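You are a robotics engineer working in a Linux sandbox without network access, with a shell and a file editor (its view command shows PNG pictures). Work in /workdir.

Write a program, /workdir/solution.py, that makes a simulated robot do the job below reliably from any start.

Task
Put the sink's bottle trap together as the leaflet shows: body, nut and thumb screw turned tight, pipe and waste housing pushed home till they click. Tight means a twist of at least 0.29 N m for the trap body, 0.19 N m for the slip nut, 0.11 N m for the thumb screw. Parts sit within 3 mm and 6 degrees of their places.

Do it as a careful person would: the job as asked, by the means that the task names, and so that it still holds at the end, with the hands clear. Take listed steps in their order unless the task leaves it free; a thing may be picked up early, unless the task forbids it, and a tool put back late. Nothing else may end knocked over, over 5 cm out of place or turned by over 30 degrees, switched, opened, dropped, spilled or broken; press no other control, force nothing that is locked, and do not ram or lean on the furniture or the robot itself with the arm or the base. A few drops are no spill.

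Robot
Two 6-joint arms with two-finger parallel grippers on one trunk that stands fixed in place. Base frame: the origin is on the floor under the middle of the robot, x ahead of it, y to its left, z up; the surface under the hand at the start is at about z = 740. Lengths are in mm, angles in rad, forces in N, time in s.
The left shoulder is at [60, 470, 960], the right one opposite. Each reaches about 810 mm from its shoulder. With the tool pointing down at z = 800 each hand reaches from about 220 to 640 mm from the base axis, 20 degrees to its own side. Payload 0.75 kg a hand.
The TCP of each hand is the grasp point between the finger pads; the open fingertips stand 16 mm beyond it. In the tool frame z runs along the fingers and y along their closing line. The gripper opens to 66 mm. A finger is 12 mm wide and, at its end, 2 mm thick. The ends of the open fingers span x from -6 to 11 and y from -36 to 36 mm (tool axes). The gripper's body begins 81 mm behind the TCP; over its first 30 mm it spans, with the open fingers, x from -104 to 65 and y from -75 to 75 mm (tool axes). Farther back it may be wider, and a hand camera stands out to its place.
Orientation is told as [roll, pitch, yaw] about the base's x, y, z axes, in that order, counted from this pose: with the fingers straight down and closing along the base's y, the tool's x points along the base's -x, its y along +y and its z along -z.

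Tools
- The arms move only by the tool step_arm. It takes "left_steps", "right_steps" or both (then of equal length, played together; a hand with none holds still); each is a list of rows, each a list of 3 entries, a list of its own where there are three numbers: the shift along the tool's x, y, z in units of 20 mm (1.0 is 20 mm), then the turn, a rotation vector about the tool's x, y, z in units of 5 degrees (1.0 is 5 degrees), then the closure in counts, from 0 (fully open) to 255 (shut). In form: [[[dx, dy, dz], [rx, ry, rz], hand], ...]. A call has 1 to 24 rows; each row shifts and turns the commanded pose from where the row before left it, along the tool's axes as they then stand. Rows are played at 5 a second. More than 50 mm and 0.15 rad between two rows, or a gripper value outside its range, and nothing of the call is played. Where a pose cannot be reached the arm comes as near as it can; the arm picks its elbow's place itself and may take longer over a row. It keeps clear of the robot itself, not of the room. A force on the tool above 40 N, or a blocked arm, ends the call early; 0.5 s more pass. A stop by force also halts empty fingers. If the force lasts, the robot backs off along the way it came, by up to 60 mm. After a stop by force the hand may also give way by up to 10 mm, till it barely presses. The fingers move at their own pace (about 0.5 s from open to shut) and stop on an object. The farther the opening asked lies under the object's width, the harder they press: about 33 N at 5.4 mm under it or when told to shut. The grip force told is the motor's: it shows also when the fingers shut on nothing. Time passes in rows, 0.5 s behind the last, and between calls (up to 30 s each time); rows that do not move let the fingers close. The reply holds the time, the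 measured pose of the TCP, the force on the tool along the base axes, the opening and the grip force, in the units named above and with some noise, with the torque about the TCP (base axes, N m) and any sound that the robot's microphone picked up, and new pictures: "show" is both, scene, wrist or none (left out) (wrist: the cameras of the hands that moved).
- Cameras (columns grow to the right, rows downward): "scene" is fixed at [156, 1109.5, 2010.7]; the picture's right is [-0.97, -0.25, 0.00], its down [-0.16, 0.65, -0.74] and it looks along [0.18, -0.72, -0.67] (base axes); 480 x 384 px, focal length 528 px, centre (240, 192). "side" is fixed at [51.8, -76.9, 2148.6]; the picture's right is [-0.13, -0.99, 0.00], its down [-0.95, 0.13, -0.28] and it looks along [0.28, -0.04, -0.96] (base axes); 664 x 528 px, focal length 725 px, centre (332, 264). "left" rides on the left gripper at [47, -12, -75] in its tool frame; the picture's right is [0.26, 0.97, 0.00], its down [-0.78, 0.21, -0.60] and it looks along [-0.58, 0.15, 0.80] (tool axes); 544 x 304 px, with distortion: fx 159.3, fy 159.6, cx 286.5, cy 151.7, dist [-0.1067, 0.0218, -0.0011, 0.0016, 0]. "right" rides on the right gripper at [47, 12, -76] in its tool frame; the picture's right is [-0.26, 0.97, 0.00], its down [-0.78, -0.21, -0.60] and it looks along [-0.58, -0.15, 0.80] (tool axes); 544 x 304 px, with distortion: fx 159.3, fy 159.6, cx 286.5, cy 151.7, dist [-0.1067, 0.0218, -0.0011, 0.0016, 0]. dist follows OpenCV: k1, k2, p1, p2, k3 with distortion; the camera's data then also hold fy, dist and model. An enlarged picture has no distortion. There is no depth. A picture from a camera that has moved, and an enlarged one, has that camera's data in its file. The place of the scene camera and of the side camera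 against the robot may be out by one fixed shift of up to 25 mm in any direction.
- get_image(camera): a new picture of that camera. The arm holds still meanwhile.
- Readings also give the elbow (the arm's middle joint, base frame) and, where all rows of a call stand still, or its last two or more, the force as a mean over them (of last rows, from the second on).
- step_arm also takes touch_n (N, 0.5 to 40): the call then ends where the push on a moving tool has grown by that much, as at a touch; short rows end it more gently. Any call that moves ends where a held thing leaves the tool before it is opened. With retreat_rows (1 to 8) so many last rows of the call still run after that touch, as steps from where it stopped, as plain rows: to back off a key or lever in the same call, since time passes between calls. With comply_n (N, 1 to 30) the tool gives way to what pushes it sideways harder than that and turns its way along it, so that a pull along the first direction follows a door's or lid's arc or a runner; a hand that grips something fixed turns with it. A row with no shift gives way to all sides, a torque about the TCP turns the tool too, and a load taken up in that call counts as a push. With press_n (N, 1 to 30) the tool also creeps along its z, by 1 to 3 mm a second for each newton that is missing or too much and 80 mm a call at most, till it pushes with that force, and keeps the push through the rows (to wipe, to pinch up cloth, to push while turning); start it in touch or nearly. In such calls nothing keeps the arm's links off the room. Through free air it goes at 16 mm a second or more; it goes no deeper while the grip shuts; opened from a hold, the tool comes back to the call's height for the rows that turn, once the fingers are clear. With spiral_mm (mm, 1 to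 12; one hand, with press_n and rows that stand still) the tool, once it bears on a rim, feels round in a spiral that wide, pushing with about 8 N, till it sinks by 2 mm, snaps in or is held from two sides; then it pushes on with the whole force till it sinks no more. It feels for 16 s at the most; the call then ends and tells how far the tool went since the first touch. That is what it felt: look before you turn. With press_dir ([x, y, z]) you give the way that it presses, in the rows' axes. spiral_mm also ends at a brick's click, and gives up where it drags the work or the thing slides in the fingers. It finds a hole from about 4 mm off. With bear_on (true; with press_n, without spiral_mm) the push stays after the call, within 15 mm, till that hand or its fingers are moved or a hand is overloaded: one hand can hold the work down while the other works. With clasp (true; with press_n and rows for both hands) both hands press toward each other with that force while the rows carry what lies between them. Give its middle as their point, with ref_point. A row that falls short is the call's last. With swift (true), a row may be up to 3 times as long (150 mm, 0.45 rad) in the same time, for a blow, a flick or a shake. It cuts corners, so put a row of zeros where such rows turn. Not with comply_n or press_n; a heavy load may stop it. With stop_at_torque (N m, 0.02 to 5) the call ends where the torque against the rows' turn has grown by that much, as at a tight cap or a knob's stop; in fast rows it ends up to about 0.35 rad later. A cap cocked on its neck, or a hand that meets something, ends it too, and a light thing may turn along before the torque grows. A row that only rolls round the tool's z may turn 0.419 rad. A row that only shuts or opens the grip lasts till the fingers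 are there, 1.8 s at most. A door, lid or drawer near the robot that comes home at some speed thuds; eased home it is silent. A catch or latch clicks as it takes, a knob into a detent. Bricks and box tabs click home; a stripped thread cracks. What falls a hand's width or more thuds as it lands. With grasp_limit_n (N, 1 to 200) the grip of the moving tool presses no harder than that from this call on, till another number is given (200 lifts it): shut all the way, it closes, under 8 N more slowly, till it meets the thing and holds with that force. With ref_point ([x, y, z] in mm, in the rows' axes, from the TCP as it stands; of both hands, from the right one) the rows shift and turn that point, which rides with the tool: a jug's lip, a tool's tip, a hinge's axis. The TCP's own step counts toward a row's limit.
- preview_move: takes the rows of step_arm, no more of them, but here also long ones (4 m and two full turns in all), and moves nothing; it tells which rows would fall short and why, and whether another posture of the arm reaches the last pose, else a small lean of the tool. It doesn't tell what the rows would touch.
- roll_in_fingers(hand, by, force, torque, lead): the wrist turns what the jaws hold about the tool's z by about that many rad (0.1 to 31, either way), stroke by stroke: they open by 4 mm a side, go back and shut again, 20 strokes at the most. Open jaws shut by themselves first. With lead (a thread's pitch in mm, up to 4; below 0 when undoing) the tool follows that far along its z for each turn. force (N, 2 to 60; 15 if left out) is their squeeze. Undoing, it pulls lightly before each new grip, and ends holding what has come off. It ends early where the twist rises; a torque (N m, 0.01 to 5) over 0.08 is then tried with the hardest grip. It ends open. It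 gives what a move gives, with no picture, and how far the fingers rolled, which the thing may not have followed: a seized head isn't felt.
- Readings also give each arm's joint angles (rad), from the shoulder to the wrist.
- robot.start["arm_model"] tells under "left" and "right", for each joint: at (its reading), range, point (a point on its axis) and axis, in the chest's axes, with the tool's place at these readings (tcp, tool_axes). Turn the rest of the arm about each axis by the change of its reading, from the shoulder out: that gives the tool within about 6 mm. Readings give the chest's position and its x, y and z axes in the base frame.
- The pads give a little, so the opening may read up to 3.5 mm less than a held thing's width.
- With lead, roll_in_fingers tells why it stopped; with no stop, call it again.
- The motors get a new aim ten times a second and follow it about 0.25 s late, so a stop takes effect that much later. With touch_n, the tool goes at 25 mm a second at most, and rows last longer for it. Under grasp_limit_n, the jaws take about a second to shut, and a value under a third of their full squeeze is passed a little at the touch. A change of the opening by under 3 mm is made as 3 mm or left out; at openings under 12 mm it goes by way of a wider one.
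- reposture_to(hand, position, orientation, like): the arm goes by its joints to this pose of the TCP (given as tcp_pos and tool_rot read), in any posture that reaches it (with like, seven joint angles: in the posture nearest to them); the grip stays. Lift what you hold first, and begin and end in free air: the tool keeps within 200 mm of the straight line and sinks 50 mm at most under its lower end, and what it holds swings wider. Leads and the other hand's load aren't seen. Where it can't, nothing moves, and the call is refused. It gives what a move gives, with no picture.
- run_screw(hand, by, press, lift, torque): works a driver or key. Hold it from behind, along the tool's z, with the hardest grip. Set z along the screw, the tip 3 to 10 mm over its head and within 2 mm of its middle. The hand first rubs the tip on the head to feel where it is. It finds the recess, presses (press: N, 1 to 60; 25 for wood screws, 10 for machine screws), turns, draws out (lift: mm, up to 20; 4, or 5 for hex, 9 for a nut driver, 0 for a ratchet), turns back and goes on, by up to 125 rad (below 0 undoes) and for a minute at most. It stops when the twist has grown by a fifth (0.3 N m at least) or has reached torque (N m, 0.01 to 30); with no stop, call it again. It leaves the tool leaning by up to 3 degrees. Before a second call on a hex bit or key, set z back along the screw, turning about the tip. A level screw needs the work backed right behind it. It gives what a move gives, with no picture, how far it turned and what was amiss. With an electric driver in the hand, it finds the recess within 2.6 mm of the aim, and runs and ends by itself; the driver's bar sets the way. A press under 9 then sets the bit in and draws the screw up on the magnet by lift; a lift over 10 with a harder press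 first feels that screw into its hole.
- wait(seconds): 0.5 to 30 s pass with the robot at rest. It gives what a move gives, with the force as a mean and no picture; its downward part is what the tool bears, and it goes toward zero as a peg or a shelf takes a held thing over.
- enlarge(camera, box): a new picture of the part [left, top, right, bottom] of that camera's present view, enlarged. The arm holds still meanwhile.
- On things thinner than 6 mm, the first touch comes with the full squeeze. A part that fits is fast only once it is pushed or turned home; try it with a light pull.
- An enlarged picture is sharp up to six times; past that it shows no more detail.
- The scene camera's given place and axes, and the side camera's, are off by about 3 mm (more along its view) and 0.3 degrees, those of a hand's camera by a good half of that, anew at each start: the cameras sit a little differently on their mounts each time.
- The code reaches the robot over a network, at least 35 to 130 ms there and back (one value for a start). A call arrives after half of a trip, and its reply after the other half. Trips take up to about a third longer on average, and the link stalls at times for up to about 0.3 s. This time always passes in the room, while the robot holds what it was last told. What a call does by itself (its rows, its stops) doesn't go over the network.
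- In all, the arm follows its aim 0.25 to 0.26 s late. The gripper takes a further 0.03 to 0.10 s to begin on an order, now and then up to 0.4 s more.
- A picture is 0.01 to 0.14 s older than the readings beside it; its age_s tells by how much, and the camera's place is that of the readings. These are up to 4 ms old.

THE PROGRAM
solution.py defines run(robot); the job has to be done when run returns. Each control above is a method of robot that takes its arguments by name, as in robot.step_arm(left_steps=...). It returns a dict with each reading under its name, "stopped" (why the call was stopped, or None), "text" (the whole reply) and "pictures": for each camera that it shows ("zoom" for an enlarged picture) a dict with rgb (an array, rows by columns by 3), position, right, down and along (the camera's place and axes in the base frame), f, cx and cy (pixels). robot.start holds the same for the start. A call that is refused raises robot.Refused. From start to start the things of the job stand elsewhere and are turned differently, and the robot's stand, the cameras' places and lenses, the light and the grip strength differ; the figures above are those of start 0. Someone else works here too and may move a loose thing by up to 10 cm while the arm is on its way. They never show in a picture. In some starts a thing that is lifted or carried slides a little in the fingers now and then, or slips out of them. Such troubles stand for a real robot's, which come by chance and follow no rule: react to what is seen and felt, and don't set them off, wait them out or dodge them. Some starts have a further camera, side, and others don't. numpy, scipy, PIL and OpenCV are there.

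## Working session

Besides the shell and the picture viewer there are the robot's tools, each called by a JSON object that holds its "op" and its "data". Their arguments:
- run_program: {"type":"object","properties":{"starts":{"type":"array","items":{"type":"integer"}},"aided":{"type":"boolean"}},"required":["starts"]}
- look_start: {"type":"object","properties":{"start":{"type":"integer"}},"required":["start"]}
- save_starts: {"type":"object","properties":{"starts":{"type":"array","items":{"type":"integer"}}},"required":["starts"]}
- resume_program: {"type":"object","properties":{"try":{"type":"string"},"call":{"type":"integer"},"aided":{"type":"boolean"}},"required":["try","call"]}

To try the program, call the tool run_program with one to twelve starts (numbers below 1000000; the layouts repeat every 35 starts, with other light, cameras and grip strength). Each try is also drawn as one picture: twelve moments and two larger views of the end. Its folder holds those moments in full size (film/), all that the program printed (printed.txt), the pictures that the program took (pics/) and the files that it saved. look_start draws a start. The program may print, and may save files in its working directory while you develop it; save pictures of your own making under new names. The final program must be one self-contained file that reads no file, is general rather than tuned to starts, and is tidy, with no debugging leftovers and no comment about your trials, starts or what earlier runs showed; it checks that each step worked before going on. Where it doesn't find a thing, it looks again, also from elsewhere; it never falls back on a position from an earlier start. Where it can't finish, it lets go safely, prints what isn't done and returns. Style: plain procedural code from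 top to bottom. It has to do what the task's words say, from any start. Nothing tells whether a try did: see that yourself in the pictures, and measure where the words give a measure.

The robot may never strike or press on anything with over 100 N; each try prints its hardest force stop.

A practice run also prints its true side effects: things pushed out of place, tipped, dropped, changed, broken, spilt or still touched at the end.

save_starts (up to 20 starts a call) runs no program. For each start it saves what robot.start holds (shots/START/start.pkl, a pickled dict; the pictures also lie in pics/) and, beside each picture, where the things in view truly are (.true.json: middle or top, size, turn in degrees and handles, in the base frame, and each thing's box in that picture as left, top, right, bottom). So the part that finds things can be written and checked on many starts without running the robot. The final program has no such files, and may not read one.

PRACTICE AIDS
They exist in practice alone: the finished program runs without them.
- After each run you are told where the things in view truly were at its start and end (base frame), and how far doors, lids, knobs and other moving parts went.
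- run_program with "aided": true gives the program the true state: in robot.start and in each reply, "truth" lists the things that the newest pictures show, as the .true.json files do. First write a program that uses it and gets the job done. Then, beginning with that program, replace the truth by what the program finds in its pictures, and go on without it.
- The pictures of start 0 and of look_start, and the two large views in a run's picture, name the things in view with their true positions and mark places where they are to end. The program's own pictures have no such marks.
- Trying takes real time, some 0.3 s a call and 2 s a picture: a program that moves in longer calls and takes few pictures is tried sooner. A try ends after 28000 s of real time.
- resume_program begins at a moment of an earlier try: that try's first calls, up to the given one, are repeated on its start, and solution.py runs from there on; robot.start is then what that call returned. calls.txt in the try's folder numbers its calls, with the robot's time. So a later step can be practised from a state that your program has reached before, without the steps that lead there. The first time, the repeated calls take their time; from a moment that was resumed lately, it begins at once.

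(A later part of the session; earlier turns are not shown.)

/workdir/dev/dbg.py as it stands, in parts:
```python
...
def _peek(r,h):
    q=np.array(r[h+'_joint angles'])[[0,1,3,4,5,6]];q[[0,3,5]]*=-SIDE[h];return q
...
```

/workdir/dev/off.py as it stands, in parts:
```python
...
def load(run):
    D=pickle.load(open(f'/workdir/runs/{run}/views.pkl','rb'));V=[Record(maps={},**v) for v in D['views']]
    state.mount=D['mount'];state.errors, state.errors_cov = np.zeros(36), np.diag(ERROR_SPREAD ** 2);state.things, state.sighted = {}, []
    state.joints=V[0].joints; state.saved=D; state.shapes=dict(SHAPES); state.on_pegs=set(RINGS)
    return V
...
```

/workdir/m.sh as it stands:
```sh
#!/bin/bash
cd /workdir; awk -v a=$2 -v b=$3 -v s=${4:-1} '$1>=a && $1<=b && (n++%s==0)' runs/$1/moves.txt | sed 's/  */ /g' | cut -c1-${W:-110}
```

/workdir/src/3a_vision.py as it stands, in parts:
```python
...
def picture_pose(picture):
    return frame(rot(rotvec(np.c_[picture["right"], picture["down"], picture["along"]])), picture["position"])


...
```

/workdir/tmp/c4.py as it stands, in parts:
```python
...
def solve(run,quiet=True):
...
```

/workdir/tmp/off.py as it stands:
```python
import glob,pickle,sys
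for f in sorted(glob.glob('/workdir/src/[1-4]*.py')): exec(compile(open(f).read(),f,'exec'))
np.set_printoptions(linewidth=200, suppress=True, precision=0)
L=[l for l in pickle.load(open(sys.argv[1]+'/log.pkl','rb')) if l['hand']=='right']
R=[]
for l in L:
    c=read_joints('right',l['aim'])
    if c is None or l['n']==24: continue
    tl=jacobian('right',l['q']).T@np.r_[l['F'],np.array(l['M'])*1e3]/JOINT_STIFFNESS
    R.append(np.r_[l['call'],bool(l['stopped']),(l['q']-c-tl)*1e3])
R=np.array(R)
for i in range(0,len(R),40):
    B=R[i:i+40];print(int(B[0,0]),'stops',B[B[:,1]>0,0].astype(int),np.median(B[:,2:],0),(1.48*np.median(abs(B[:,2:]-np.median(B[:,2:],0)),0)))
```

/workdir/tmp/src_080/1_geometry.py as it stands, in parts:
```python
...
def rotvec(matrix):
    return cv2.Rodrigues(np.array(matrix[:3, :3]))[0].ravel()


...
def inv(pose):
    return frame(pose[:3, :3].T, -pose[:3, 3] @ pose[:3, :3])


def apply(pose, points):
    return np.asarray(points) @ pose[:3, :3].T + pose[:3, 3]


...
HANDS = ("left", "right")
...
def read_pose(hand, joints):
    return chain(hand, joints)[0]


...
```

View /workdir/tmp/m1.png

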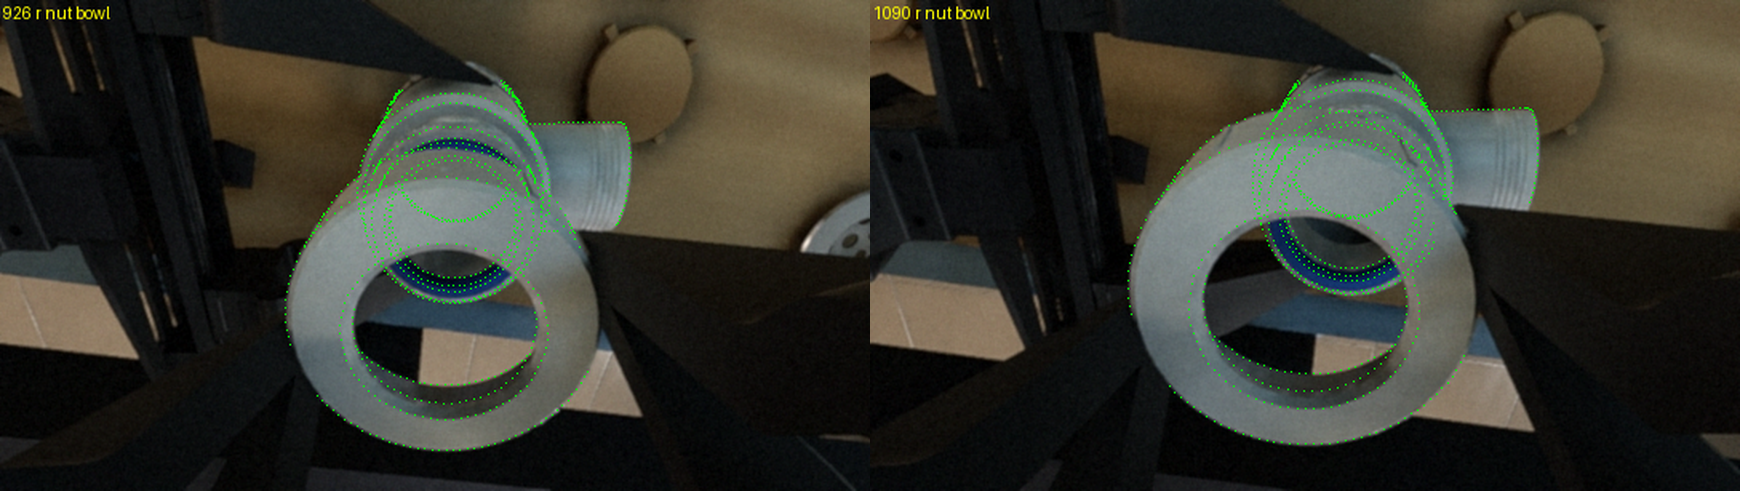

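```bash
cd /workdir && cat > tmp/t83.py <<'EOF'
exec(open('/workdir/dev/off.py').read())
for d in sorted(glob.glob('runs/08[12]_*/views.pkl')+glob.glob('runs/079_*/views.pkl')):
    D=pickle.load(open(d,'rb'));L={l['call']:l for l in pickle.load(open(d[:-9]+'log.pkl','rb'))};out=[]
    for h in HANDS:
        A=[]
        for v in D['views']:
            l=L.get(v['call']-1)
            if l and l['hand']==h==v['hand']:
                T=inv(read_pose(h,l['q']))@read_pose(h,v['joints'][h]);A.append(np.r_[apply(T,16*Z),rotvec(T)*1e3])
        A=np.array(A);out+=[h[0],np.median(A,0).round(1),'sd',A[:,:2].std(0).round(1)]
    print(d[5:-10],*out)
EOF
timeout 100 python tmp/t83.py
```

```text
079_start10 l [-0.2 -0.  16.  -0.2  0.4  0.5] sd [0.3 0.3] r [-0.6  0.4 15.9  0.4 -0.1 -0.6] sd [0.5 0.3]
079_start11 l [ 0.1 -0.4 16.1 -1.7  0.7  0.4] sd [0.2 0.2] r [-0.3 -0.4 16.   0.3  0.6 -0.1] sd [0.5 0.6]
079_start12 l [ 0.5  0.1 15.9 -0.1  0.2 -0.2] sd [0.4 0.4] r [ 0.4  0.4 15.9 -0.8  0.6 -0.5] sd [0.6 0.9]
079_start13 l [-0.1 -0.3 15.9  0.5  0.6  0.1] sd [0.3 0.2] r [-0.5 -0.1 16.2  1.2  0.6  0.8] sd [0.5 0.7]
079_start15 l [ 0.   0.4 16.4 -0.3  0.4  0.6] sd [0.4 0.3] r [ 0.1  1.  16.   0.4  0.9 -1.4] sd [0.7 0.5]
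079_start16 l [ 0.   0.1 16.2 -0.1  0.4 -0.8] sd [0.4 0.3] r [ 0.4  0.6 15.8  0.8 -0.6  0.3] sd [0.5 0.7]
079_start18 l [-0.3 -0.2 15.8 -0.6 -0.2  0.1] sd [0.2 0.3] r [-0.6  0.1 15.7 -0.2  0.3 -0.1] sd [0.4 0.6]
079_start19 l [ 0.3  0.1 16.1 -0.6 -0.7  0. ] sd [0.2 0.3] r [ 0.3 -0.2 15.9 -0.9  0.   0.1] sd [0.5 0.5]
079_start2 l [ 0.3  0.3 16.   1.2 -0.5 -0. ] sd [0.3 0.3] r [ 0.5  0.4 15.9 -0.2 -0.2 -0.4] sd [0.5 0.5]
079_start5 l [ 0.1  0.1 16.   0.2 -0.1 -0.8] sd [0.3 0.2] r [ 0.6  0.2 16.  -0.1  0.1  0.1] sd [0.4 0.6]
079_start7 l [ 0.5 -0.4 15.8  0.5  1.3 -0.2] sd [0.3 0.3] r [ 0.1 -1.  16.1  1.1  0.6 -0.3] sd [0.8 0.6]
079_start8 l [-0.3 -0.4 15.9  0.  -0.7 -1.1] sd [0.3 0.4] r [-0.7 -0.  16.3 -1.3 -0.8  1. ] sd [0.5 0.9]
081_start20 l [-0.3  0.4 15.7 -0.2 -2.   0.1] sd [0.3 0.3] r [ 0.1  0.5 16.  -0.6  0.6  0. ] sd [0.6 0.7]
081_start21 l [ 0.  -0.2 15.8  0.9  1.1 -0.2] sd [0.3 0.4] r [-0.4 -0.8 15.9  0.8 -0.4  0.9] sd [0.6 0.9]
081_start23 l [ 0.  -0.4 16.   0.8 -0.3 -0.2] sd [0.3 0.3] r [-0.6  0.2 16.1 -0.  -2.  -0.6] sd [0.5 0.7]
081_start24 l [ 0.2  0.2 16.1 -0.1  0.5 -0.1] sd [0.4 0.3] r [ 0.5  0.2 16.   0.  -0.1 -0.4] sd [0.6 0.6]
081_start25 l [-0.   0.2 16.1  0.3 -0.7 -0.3] sd [0.3 0.3] r [ 0.3  0.3 15.9 -0.7 -0.4 -0.1] sd [0.4 0.6]
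081_start26 l [ 0.2  0.5 16.1  0.1  0.3 -1. ] sd [0.4 0.3] r [ 0.2  0.7 16.1  1.3  0.1 -0.3] sd [0.5 0.6]
081_start27 l [ 0.6  0.2 15.9  0.6  0.9  0.5] sd [0.4 0.3] r [ 0.7  0.1 16.   0.7 -0.6  0. ] sd [0.6 0.8]
081_start28 l [ 0.4  0.3 16.1 -0.1 -0.5 -0.2] sd [0.4 0.3] r [ 0.9  0.2 16.1 -0.5 -0.3  0. ] sd [0.5 0.7]
081_start29 l [ 0.   0.1 16.2 -0.9  0.7  0.3] sd [0.4 0.3] r [-0.7  0.4 15.9  0.   0.1 -0.4] sd [0.7 0.7]
081_start30 l [-0.1  0.5 15.9 -0.3 -0.7 -0.7] sd [0.3 0.2] r [ 0.1 -0.2 16.2 -1.1  0.6 -0.2] sd [0.6 0.5]
numpy/_core/fromnumeric.py:3860: RuntimeWarning: Mean of empty slice.
  return _methods._mean(a, axis=axis, dtype=dtype,
numpy/_core/_methods.py:144: RuntimeWarning: invalid value encountered in scalar divide
  ret = ret.dtype.type(ret / rcount)
Traceback (most recent call last):
  File "/workdir/tmp/t83.py", line 10, in <module>
    A=np.array(A);out+=[h[0],np.median(A,0).round(1),'sd',A[:,:2].std(0).round(1)]
                                                          ~^^^^^^
IndexError: too many indices for array: array is 1-dimensional, but 2 were indexed
```

```bash
cd /workdir && cat > tmp/t83.py <<'EOF'
exec(open('/workdir/dev/off.py').read())
for d in sorted(glob.glob('runs/081_*/views.pkl')+glob.glob('runs/079_start[78]/views.pkl')):
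    D=pickle.load(open(d,'rb'));L={l['call']:l for l in pickle.load(open(d[:-9]+'log.pkl','rb'))};out=[]
    for h in ['right']:
        A=[];B=[];C=[]
        for v in D['views']:
            l=L.get(v['call']-1)
            if l and l['hand']==h==v['hand']:
                T=read_pose(h,l['q']);P=read_pose(h,v['joints'][h]);A.append(np.c_[np.eye(3),T[:3,:3]]);B.append(P[:3,3]-T[:3,3]);C.append(rotvec(P@inv(T))*1e3)
        A=np.vstack(A)
        for B in (B,C):
            B=np.hstack(B);x=np.linalg.solve(A.T@A+.1*np.eye(6),A.T@B);out+=['base',x[:3].round(1),'tool',x[3:].round(1),'res',(1.48*np.median(np.abs(A@x-B).reshape(-1,3),0)).round(2),'|']
    print(d[5:-10],*out)
import json
s=pickle.load(open('shots/21/start.pkl','rb'))
for n in (21,28,7,8,25,20):
    s=pickle.load(open(f'shots/{n}/start.pkl','rb'));q=_peek(s,'right');T=read_pose('right',q);print(n,'tcp-fk',s['right_tcp_pos']-T[:3,3],'mount',(inv(T)@picture_pose(s['pictures']['right']))[:3,3])
EOF
timeout 100 python tmp/t83.py
```

```text
079_start7 base [0.6 0.7 0.7] tool [ 0.8 -0.8  0.6] res [0.14 0.16 0.12] | base [ 1.  -0.5  1. ] tool [1.  1.  0.5] res [0.4  0.42 0.7 ] |
079_start8 base [-0.5  0.9  0.9] tool [-0.7 -1.   1. ] res [0.16 0.15 0.18] | base [-1.1  1.4 -1.8] tool [-1.3 -2.  -1.2] res [0.41 0.51 0.59] |
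081_start20 base [-0.  -0.9  0.6] tool [-0.3  0.8  0.7] res [0.15 0.16 0.18] | base [-2.   0.4  0.1] tool [-1.4 -0.6 -0.3] res [0.49 0.58 0.89] |
081_start21 base [0.1 1.  0.7] tool [-0.1 -0.9  0.6] res [0.17 0.16 0.14] | base [ 0.5 -0.   0.1] tool [ 0.7 -0.2  0.9] res [0.41 0.52 0.61] |
081_start23 base [-0.5  0.7  0.6] tool [-0.5 -0.5  0.6] res [0.15 0.15 0.19] | base [ 0.3  1.5 -0.9] tool [ 0.7 -2.3 -1.9] res [0.46 0.42 0.73] |
081_start24 base [ 0.7 -0.7  1. ] tool [0.9 0.8 0.9] res [0.16 0.17 0.12] | base [1.1 0.2 0.2] tool [ 0.8  0.2 -0.4] res [0.49 0.51 0.59] |
081_start25 base [ 0.1 -0.7  0.6] tool [0.1 0.7 0.5] res [0.16 0.16 0.18] | base [-0.7  0.6  0.4] tool [-0.8 -1.  -0.3] res [0.51 0.53 0.88] |
081_start26 base [-0.2 -0.9  0.7] tool [-0.2  0.9  0.8] res [0.14 0.19 0.18] | base [ 1.  -0.5 -1. ] tool [ 1.5  0.8 -1.5] res [0.4  0.51 0.74] |
081_start27 base [ 0.5 -0.9  0.9] tool [0.6 0.8 0.9] res [0.16 0.18 0.19] | base [0.5 0.5 0.1] tool [ 1.  -0.6 -0.2] res [0.51 0.41 0.79] |
081_start28 base [ 0.4 -0.9  0.7] tool [0.7 0.9 0.8] res [0.15 0.14 0.16] | base [0.  0.6 0.1] tool [-0.2 -0.6 -0. ] res [0.48 0.43 0.61] |
081_start29 base [-1.1  0.   0.9] tool [-1.1 -0.2  0.8] res [0.13 0.16 0.18] | base [-0.3 -0.4  0.1] tool [-0.2  0.2 -0.6] res [0.56 0.41 0.77] |
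081_start30 base [ 1.  -0.4  0.8] tool [0.9 0.4 0.9] res [0.18 0.14 0.19] | base [-1.5  0.5 -0.1] tool [-2.  -0.3 -0.1] res [0.31 0.3  0.52] |
21 tcp-fk [-0.02 -0.36  0.07] mount [ 47.25  13.08 -76.1 ]
28 tcp-fk [-0.52  0.4  -0.19] mount [ 46.73  11.91 -76.1 ]
7 tcp-fk [-0.12  0.15  0.2 ] mount [ 46.6   13.3  -76.25]
8 tcp-fk [ 0.22 -0.08 -0.18] mount [ 47.49  13.52 -76.28]
25 tcp-fk [ 0.06 -0.34  0.24] mount [ 46.9   11.63 -76.2 ]
20 tcp-fk [-0.34  0.07 -0.17] mount [ 47.62  11.82 -76.01]
```

```bash
cd /workdir; cat > tmp/t83.py <<'EOF'
exec(open('/workdir/dev/off.py').read())
R=[]
for d in sorted(glob.glob('runs/081_*/views.pkl')+glob.glob('runs/079_*/views.pkl')):
    D=pickle.load(open(d,'rb'));L={l['call']:l for l in pickle.load(open(d[:-9]+'log.pkl','rb'))};out=[]
    for h in HANDS:
        A=[];B=[];C=[];N=[]
        for v in D['views']:
            l=L.get(v['call']-1)
            if l and l['hand']==h==v['hand']:
                T=read_pose(h,l['q']);P=read_pose(h,v['joints'][h]);A.append(np.c_[np.eye(3),T[:3,:3]]);B.append(P[:3,3]-T[:3,3]);C.append(rotvec(P@inv(T))*1e3);N.append(l['n'])
        A=np.vstack(A);r=[]
        for B in (B,C):
            B=np.hstack(B);x=np.linalg.solve(A.T@A+.1*np.eye(6),A.T@B);r.append(norm((A@x-B).reshape(-1,3),axis=1))
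        R.append(np.c_[r[0],r[1],N])
R=np.vstack(R)
for m in (R[:,2]<=3,R[:,2]>3): print(m.sum(),np.percentile(R[m,:2],[50,90,99,99.8,100],axis=0).T)
EOF
timeout 100 python tmp/t83.py; cat runs/081_start21/pics/$(ls runs/081_start21/pics | grep zoom.*json | head -1); grep -l 'dict_keys' runs/*/printed.txt runs/*/o.txt 2>/dev/null | head -3 | xargs -r grep -h dict_keys | cut -c1-400 | head -5
```

```text
1360 [[0.25 0.42 0.73 1.02 1.58]
 [0.74 1.39 3.63 5.76 8.42]]
2506 [[0.24 0.4  0.59 0.83 1.37]
 [0.77 1.88 5.28 6.39 7.66]]
{"position": [327.9, 303.5, 1151.3], "right": [-0.0034, 1.0, -0.0077], "down": [0.8388, 0.0071, 0.5443], "along": [0.5444, -0.0046, -0.8388], "f": 322.3, "cx": 272.7, "cy": 349.0, "age_s": 0.04}taken {'position': array([359.3, 175. , 978.6]), 'right': array([ 0.5156,  0.8568, -0.0076]), 'down': array([ 0.6865, -0.4077,  0.6021]), 'along': array([ 0.5128, -0.3156, -0.7984]), 'f': 159.3, 'cx': 286.5, 'cy': 151.7, 'fy': 159.6, 'dist': array([-0.1067,  0.0218, -0.0011,  0.0016,  0.    ]), 'model': 'radial', 'age_s': 0.019} dict_keys(['stopped', 'text', 'taken', 'truth', 'pictures'])
```

```bash
cd /workdir && ./m.sh 081_start21 1094 1129 | grep ' l ' | cut -c1-110; awk '/checkpoint t1093/{f=1} f' runs/081_start21/o.txt | head -9 | cut -c1-120; python - <<'EOF'
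import pickle
for r in (21,):
  last=None
  for v in pickle.load(open(f'/workdir/runs/081_start{r}/views.pkl','rb'))['views']:
    t=v['truth'].get('body');b=v['truth'].get('bowl')
    if v['call']>690 and (not last or abs(t['yaw']-last)>2): print(v['call'],v['hand'][0],b['centre'],t['yaw'],t['tilt'],end=' | ');last=t['yaw']
EOF
```

```text
1095 l 3 r598.1 t-628.8 z818.4 F -2 -0 1.3 Mz 0.02 w 66.0 0.1 q6 -0.30 lag -2 15 4 5 6 -2 grasp_limit_n=200 
1096 l 9 r532.3 t-606.7 z818.0 F 6 1 -7.4 Mz 0.1 w 66.0 0.0 q6 -0.24 lag -6 33 -1 -1 5 -3 
1097 l 6 r505.9 t-594.3 z847.6 F 6 1 -7.4 Mz 0.1 w 66.0 0.1 q6 -0.24 lag -6 32 -1 -1 4 6 
1100 l 11 r531.4 t-319.8 z914.1 F -1 -0 -5.4 Mz -0.05 w 66.0 0.1 q6 0.00 lag -3 29 19 3143 -686 -3140 
1101 repo l 0 r471.4 t-190.2 z965.1 F -0 -0 -4.9 Mz -0.06 w 66.0 0.1 q6 -0.00 lag -6 26 18 5 3 -2 
1102 l 12 r215.0 t56.5 z1114.4 F -0 -1 -3.6 Mz -0.06 w 66.0 0.0 q6 0.00 lag -6 10 19 0 -2 2 
1110 l 11 r471.5 t-181.7 z974.4 F 1 1 3.0 Mz 0.01 w 66.0 0.1 q6 -0.00 lag 4 -4 9 5 14 -3 
1111 repo l 0 r534.1 t-312.9 z928.6 F 1 2 3.7 Mz 0.0 w 66.0 0.0 q6 0.01 lag 2 5 1 3131 -828 3150 
1112 l 12 r493.9 t-580.8 z846.8 F -6 -1 4.4 Mz 0.06 w 66.0 0.0 q6 -0.21 lag 6 1 13 -1 14 4 
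1113 l 5 r515.5 t-593.5 z824.7 F -6 -1 4.6 Mz -0.08 w 66.0 0.1 q6 -0.21 lag 5 6 14 1 1 -1 
1115 l 1 r523.4 t-596.2 z825.2 F -7 0 5.2 Mz -0.05 w 66.0 0.1 q6 -0.21 lag 4 6 13 1 1 5 
1116 l 1 r530.5 t-599.0 z824.1 F -6 -1 4.7 Mz -0.12 w 66.0 0.1 q6 -0.22 lag 5 6 14 1 2 7 
1117 l 1 r537.9 t-601.8 z824.8 F -8 0 4.8 Mz -0.07 w 66.0 0.1 q6 -0.23 lag 5 4 15 3 2 5 
1118 l 1 r543.3 t-603.4 z822.9 F -7 0 4.9 Mz -0.13 w 66.0 0.1 q6 -0.23 lag 5 7 14 0 0 7 
1120 l 1 r550.3 t-607.3 z822.9 F -6 -1 4.8 Mz -0.1 w 66.0 0.0 q6 -0.24 lag 3 5 17 -1 0 8 
1121 l 1 r557.0 t-609.5 z821.1 F -7 -0 4.0 Mz -0.1 w 66.0 0.1 q6 -0.25 lag 5 6 19 0 -1 9 
1122 l 1 r565.5 t-612.5 z820.9 F -7 -1 4.4 Mz -0.11 w 66.0 0.1 q6 -0.26 lag 4 9 15 0 -1 8 
1123 l 1 r573.0 t-614.6 z821.2 F -7 -1 4.8 Mz -0.08 w 66.0 0.1 q6 -0.26 lag 5 8 15 1 0 8 
1124 l 1 r580.2 t-618.6 z821.3 F -7 -0 4.8 Mz -0.1 w 66.0 0.0 q6 -0.27 lag 3 6 17 -1 2 7 
1125 l 1 r588.1 t-620.0 z820.5 F -7 -0 5.1 Mz -0.09 w 66.0 0.1 q6 -0.28 lag 5 6 15 1 2 6 
1126 l 1 r590.0 t-620.9 z819.9 F -7 -0 5.1 Mz -0.11 w 66.0 0.2 q6 -0.28 lag 5 8 14 1 1 7 
1127 l 3 r590.6 t-621.3 z818.8 F -6 0 2.7 Mz -0.06 w 55.2 3.2 q6 -0.29 lag 4 10 11 2 6 -2 grasp_limit_n=3 
1128 l 3 r590.7 t-621.3 z818.9 F -3 -0 0.9 Mz -0.09 w 55.0 10.3 q6 -0.29 lag 4 11 10 2 5 -2 grasp_limit_n=12 
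1129 l 3 r590.8 t-621.2 z818.9 F -2 0 1.2 Mz -0.07 w 54.5 28.3 q6 -0.29 lag 4 11 10 0 5 0 grasp_limit_n=200 
== checkpoint t1093 call 1094 t 1362.5
#1099 r sight ok s0.79 h0.89 x0 s0.79 h0.89 x0 nut at [308.1 -81.7 903.1] tilt 0.1 in hand [ 2.4  0.9 17.4] axis [  0.9 
#1099 PICK nut right w 55 wall 0 tilt 1 slant -0.01 cost 0.29
   width 53.0 26.2
#1107 r sight ok s0.79 h0.89 x0 s0.79 h0.89 x0 nut at [306.6 -80.2 901.4] tilt 0.6 in hand [ 2.4  0.9 17.4] axis [  0.9 
#1107 r sight ok new s0.40 h0.65 x9 s0.70 h0.69 x9 bowl at [311.  -71.2 753.5] tilt 1.0
#1114 l sight ok s0.79 h1.00 x13 s0.79 h1.00 x3 bowl at [311.  -71.5 752.9] tilt 0.9
#1119 l sight ok s0.79 h1.00 x0 s0.79 h1.00 x0 bowl at [311.1 -71.5 752.9] tilt 0.8
#1129 STEADY h 66 lift 0 w 54.5
697 r [309.0, -79.0, 773.0] -81.0 0 | 1099 r [310.0, -72.0, 773.0] -61.0 0 | 1306 r [311.0, -65.0, 773.0] -44.0 0 | 1576 r [311.0, -60.0, 773.0] -34.0 0 | 
```

```bash
cd /workdir && for r in 28 26 29 23; do echo "=== $r"; grep -B4 -A1 'TROUBLE' runs/081_start$r/o.txt | grep -v '^--\|back_off' | cut -c1-175 | head -22; done
```

```text
=== 28
#1137 r sight FAIL s0.14 h0.43 x18 s0.15 h0.30 x8 gasket at [ 318.7 -129.   964.9] tilt 0.4 in hand [ -5.5 -18.1  25.5] axis [ 23.2 -27.9 -44.4]
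#1138 r sight FAIL s0.14 h0.41 x21 s0.16 h0.30 x23 gasket at [ 318.7 -129.   964.7] tilt 0.4 in hand [ -5.5 -18.1  25.5] axis [ 23.2 -27.9 -44.4]
#1139 r sight FAIL s0.14 h0.42 x20 s0.16 h0.29 x12 gasket at [ 318.7 -129.   964.6] tilt 0.4 in hand [ -5.5 -18.1  25.5] axis [ 23.2 -27.9 -44.4]
#1140 r sight FAIL s0.14 h0.42 x20 s0.16 h0.28 x8 gasket at [ 318.7 -129.2  964.5] tilt 0.4 in hand [ -5.5 -18.1  25.5] axis [ 23.2 -27.9 -44.4]
#1140 TROUBLE the gasket is not where it was lay_in>put_on>bring_over>line_up>check_held>check
   T bowl [342.0, -127.0, 773.0] yaw 4.0 tilt 0 z [752.0, 795.0] gasket [372.0, -258.0, 763.0] yaw -85.0 tilt 18 z [751.0, 774.0]
#1149 r sight ok new s0.82 h0.45 x9 s0.86 h0.26 x25 gasket at [ 342.  -125.6  925.1] tilt 6.8
#1151 r sight ok s0.73 h0.21 x11 gasket at [ 341.7 -128.7  928.8] tilt 8.2
#1153 r sight ok s0.79 h0.85 x0 s0.79 h0.85 x0 bowl at [ 340.2 -131.2  752.4] tilt 0.1
#1153 r sight FAIL s0.18 h0.59 x3 s0.20 h0.49 x11 gasket at [ 339.8 -131.2  932.5] tilt 0.0
#1153 TROUBLE the gasket is not where it was lay_in>seat_of
   T bowl [342.0, -127.0, 773.0] yaw 4.0 tilt 0 z [752.0, 795.0] gasket [372.0, -258.0, 763.0] yaw -85.0 tilt 18 z [751.0, 774.0]
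#1416 r sight ok s0.73 h0.80 x3 s0.73 h0.79 x0 bowl at [ 340.6 -130.2  753. ] tilt 0.2
#1426 r steer 9 steps HIT rad 2.2 tan -0.5 z 7.6 F [2.1, 3.2, 11.0] reach 439
#1435 r sight ok s0.82 h0.92 x10 s0.83 h0.92 x0 strainer at [ 345.6 -126.8  975.7] tilt 2.7 in hand [ 1.1 -1.  21.7] axis [ -7.7  -1.1 -56.8]
#1435 r sight ok s0.72 h0.80 x7 s0.74 h0.80 x1 bowl at [ 340.6 -130.2  753. ] tilt 0.2
#1436 TROUBLE the strainer does not go in lay_in>put_on>insert
   T bowl [343.0, -126.0, 773.0] yaw 3.0 tilt 0 z [752.0, 795.0] strainer [339.0, -130.0, 979.0] yaw -93.0 tilt 3 z [971.0, 987.0]
#1610 r steer 13 steps HIT rad 2.0 tan -1.0 z 7.8 F [3.2, 1.6, 9.5] reach 440
#1620 r sight ok s0.83 h0.91 x6 s0.83 h0.91 x0 strainer at [ 342.9 -127.1  974.4] tilt 3.1 in hand [ 1.8 -1.  21.3] axis [-11.7  -1.  -56.1]
#1620 r sight ok s0.75 h0.83 x19 s0.76 h0.83 x0 bowl at [ 340.8 -129.8  752.9] tilt 0.1
#1622 TROUBLE the strainer does not go in lay_in>put_on>insert
=== 26
#744 r steer 7 steps ok rad 0.1 tan 0.8 z 0.1 F [0.7, 3.1, 3.1] reach 519
#745 r sight ok s0.79 h0.97 x1 s0.79 h0.97 x0 body at [266.3   6.1 752.3] tilt 0.0
#752 r steer 7 steps ok rad -0.0 tan 0.4 z 0.2 F [1.3, 2.2, 2.9] reach 519
   !! 761 stopped in row 4 (right hand): the held thing left the tool
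   T bowl [311.0, -74.0, 773.0] yaw -51.0 tilt 0 z [752.0, 795.0] body [263.0, -8.0, 791.0] yaw -53.0 tilt 0 z [752.0, 830.0]
#779 l sight ok s0.79 h1.00 x2 body at [255.4   4.5 752.1] tilt 0.2
#779 PICK body right w 46.2 wall 0 tilt 0 slant 0.00 cost 0.19
#784 r sight FAIL s0.31 h1.00 x2 s0.32 h1.00 x4 body at [255.4   4.5 752.1] tilt 0.2
#785 r sight FAIL s0.33 h1.00 x3 s0.34 h1.00 x4 body at [255.4   4.5 752.1] tilt 0.2
#785 TROUBLE the body is not where it was screw_on>fetch>pick>take>grasp>check
   T bowl [311.0, -74.0, 773.0] yaw -51.0 tilt 0 z [752.0, 795.0] body [296.0, 49.0, 791.0] yaw -48.0 tilt 0 z [752.0, 830.0]
#1050 r sight FAIL s0.38 h0.46 x7 s0.38 h0.46 x7 washer at [266.9  33.1 812.3] tilt 0.4 in hand [  0.9 -19.   21.3] axis [  1.2  -0.  -57.3]
#1051 r sight FAIL s0.34 h0.45 x6 s0.47 h0.57 x11 washer at [267.   33.3 812.4] tilt 0.4 in hand [  0.9 -19.   21.3] axis [  1.2  -0.  -57.3]
#1052 r sight FAIL s0.44 h0.68 x27 s0.52 h0.69 x14 washer at [267.1  33.5 812.9] tilt 0.4 in hand [  0.9 -19.   21.3] axis [  1.2  -0.  -57.3]
#1052 TROUBLE the washer is not where it was lay_in>put_on>fetch>pick>check_held>check
   T bowl [307.0, -75.0, 773.0] yaw 153.0 tilt 0 z [752.0, 795.0] washer [273.0, 32.0, 755.0] yaw -104.0 tilt 0 z [752.0, 758.0]
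=== 29
#681 r steer 20 steps ok rad 1.2 tan -1.2 z 0.5 F [0.4, 1.8, 1.8] reach 513
#690 r sight FAIL s0.22 h0.46 x5 s0.22 h0.46 x5 washer at [262.6  19.  813.7] tilt 0.4 in hand [ -0.1 -17.5  20.6] axis [  1.1   0.6 -57.3]
#691 r sight FAIL s0.22 h0.49 x8 s0.48 h0.49 x10 washer at [262.6  19.  813.8] tilt 0.4 in hand [ -0.1 -17.5  20.6] axis [  1.1   0.6 -57.3]
#692 r sight FAIL s0.25 h0.50 x9 s0.48 h0.70 x18 washer at [262.6  19.1 814. ] tilt 0.4 in hand [ -0.1 -17.5  20.6] axis [  1.1   0.6 -57.3]
#692 TROUBLE the washer is not where it was lay_in>put_on>fetch>pick>check_held>check
   T washer [277.0, 18.0, 755.0] yaw -73.0 tilt 0 z [752.0, 758.0] bowl [306.0, -72.0, 773.0] yaw -170.0 tilt 0 z [752.0, 795.0]
=== 23
#1642 PICK screw right w 24 wall 0 tilt 1 slant 0.00 cost 0.20
#1646 r sight FAIL s0.40 h0.96 x13 s0.44 h0.91 x10 screw at [ 428.6 -318.7  767.2] tilt 1.0
#1647 r sight FAIL s0.45 h1.00 x15 s0.41 h1.00 x5 screw at [ 428.6 -318.7  767.2] tilt 1.0
#1647 TROUBLE the screw is not where it was screw_on>fetch>pick>take>grasp>check
   T screw [337.0, -282.0, 761.0] yaw 57.0 tilt 69 z [739.0, 783.0] bowl [320.0, -98.0, 773.0] yaw 65.0 tilt 0 z [752.0, 795.0]
```

```bash
cd /workdir; ls; wc -l src/*; cat build.sh; cat dev/ed.py
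```

```text
build.sh
dev
dry.sh
l.sh
m.sh
mon.sh
o.sh
pics
q.sh
runs
s.sh
shots
solution.py
src
start0
tmp
x.sh
   198 src/1_geometry.py
   227 src/2_parts.py
   210 src/3a_vision.py
   145 src/3b_finding.py
   227 src/4_motion.py
   257 src/5_looking.py
   407 src/6_handling.py
   388 src/7_steps.py
   274 src/8_run.py
  2333 total
#!/bin/bash
# ./build.sh            -> final;  ./build.sh exp.py -> with dev tools and an experiment
cd /workdir; cat src/[1-9]*.py > solution.py
if [ -n "$1" ]; then cat dev/dbg.py "$@" >> solution.py; fi
python -c "compile(open('solution.py').read(),'s','exec')"
import sys
def sub(f,a,b,n=1):
    p='/workdir/'+f if '/' in f else '/workdir/src/'+[x for x in __import__('os').listdir('/workdir/src') if x.startswith(f)][0]
    s=open(p).read()
    if s.count(a)!=n: print('!!! count',s.count(a),f,a[:70]);return
    open(p,'w').write(s.replace(a,b))
def put(f,name,text):
    "replace top-level def name (or append)"
    import re
    p='/workdir/'+f if '/' in f else '/workdir/src/'+[x for x in __import__('os').listdir('/workdir/src') if x.startswith(f)][0]
    s=open(p).read();m=re.search(r'^def '+name+r'\(.*?\n(?=\n\n|\S|\Z)',s,re.S|re.M)
    text=text.strip('\n')+'\n' if text else ''
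    if m: s=s[:m.start()]+text+(s[m.end():] if text else s[m.end():].lstrip('\n'))
    else: s=s.rstrip('\n')+'\n\n\n'+text+'\n\n'
    open(p,'w').write(s)
```

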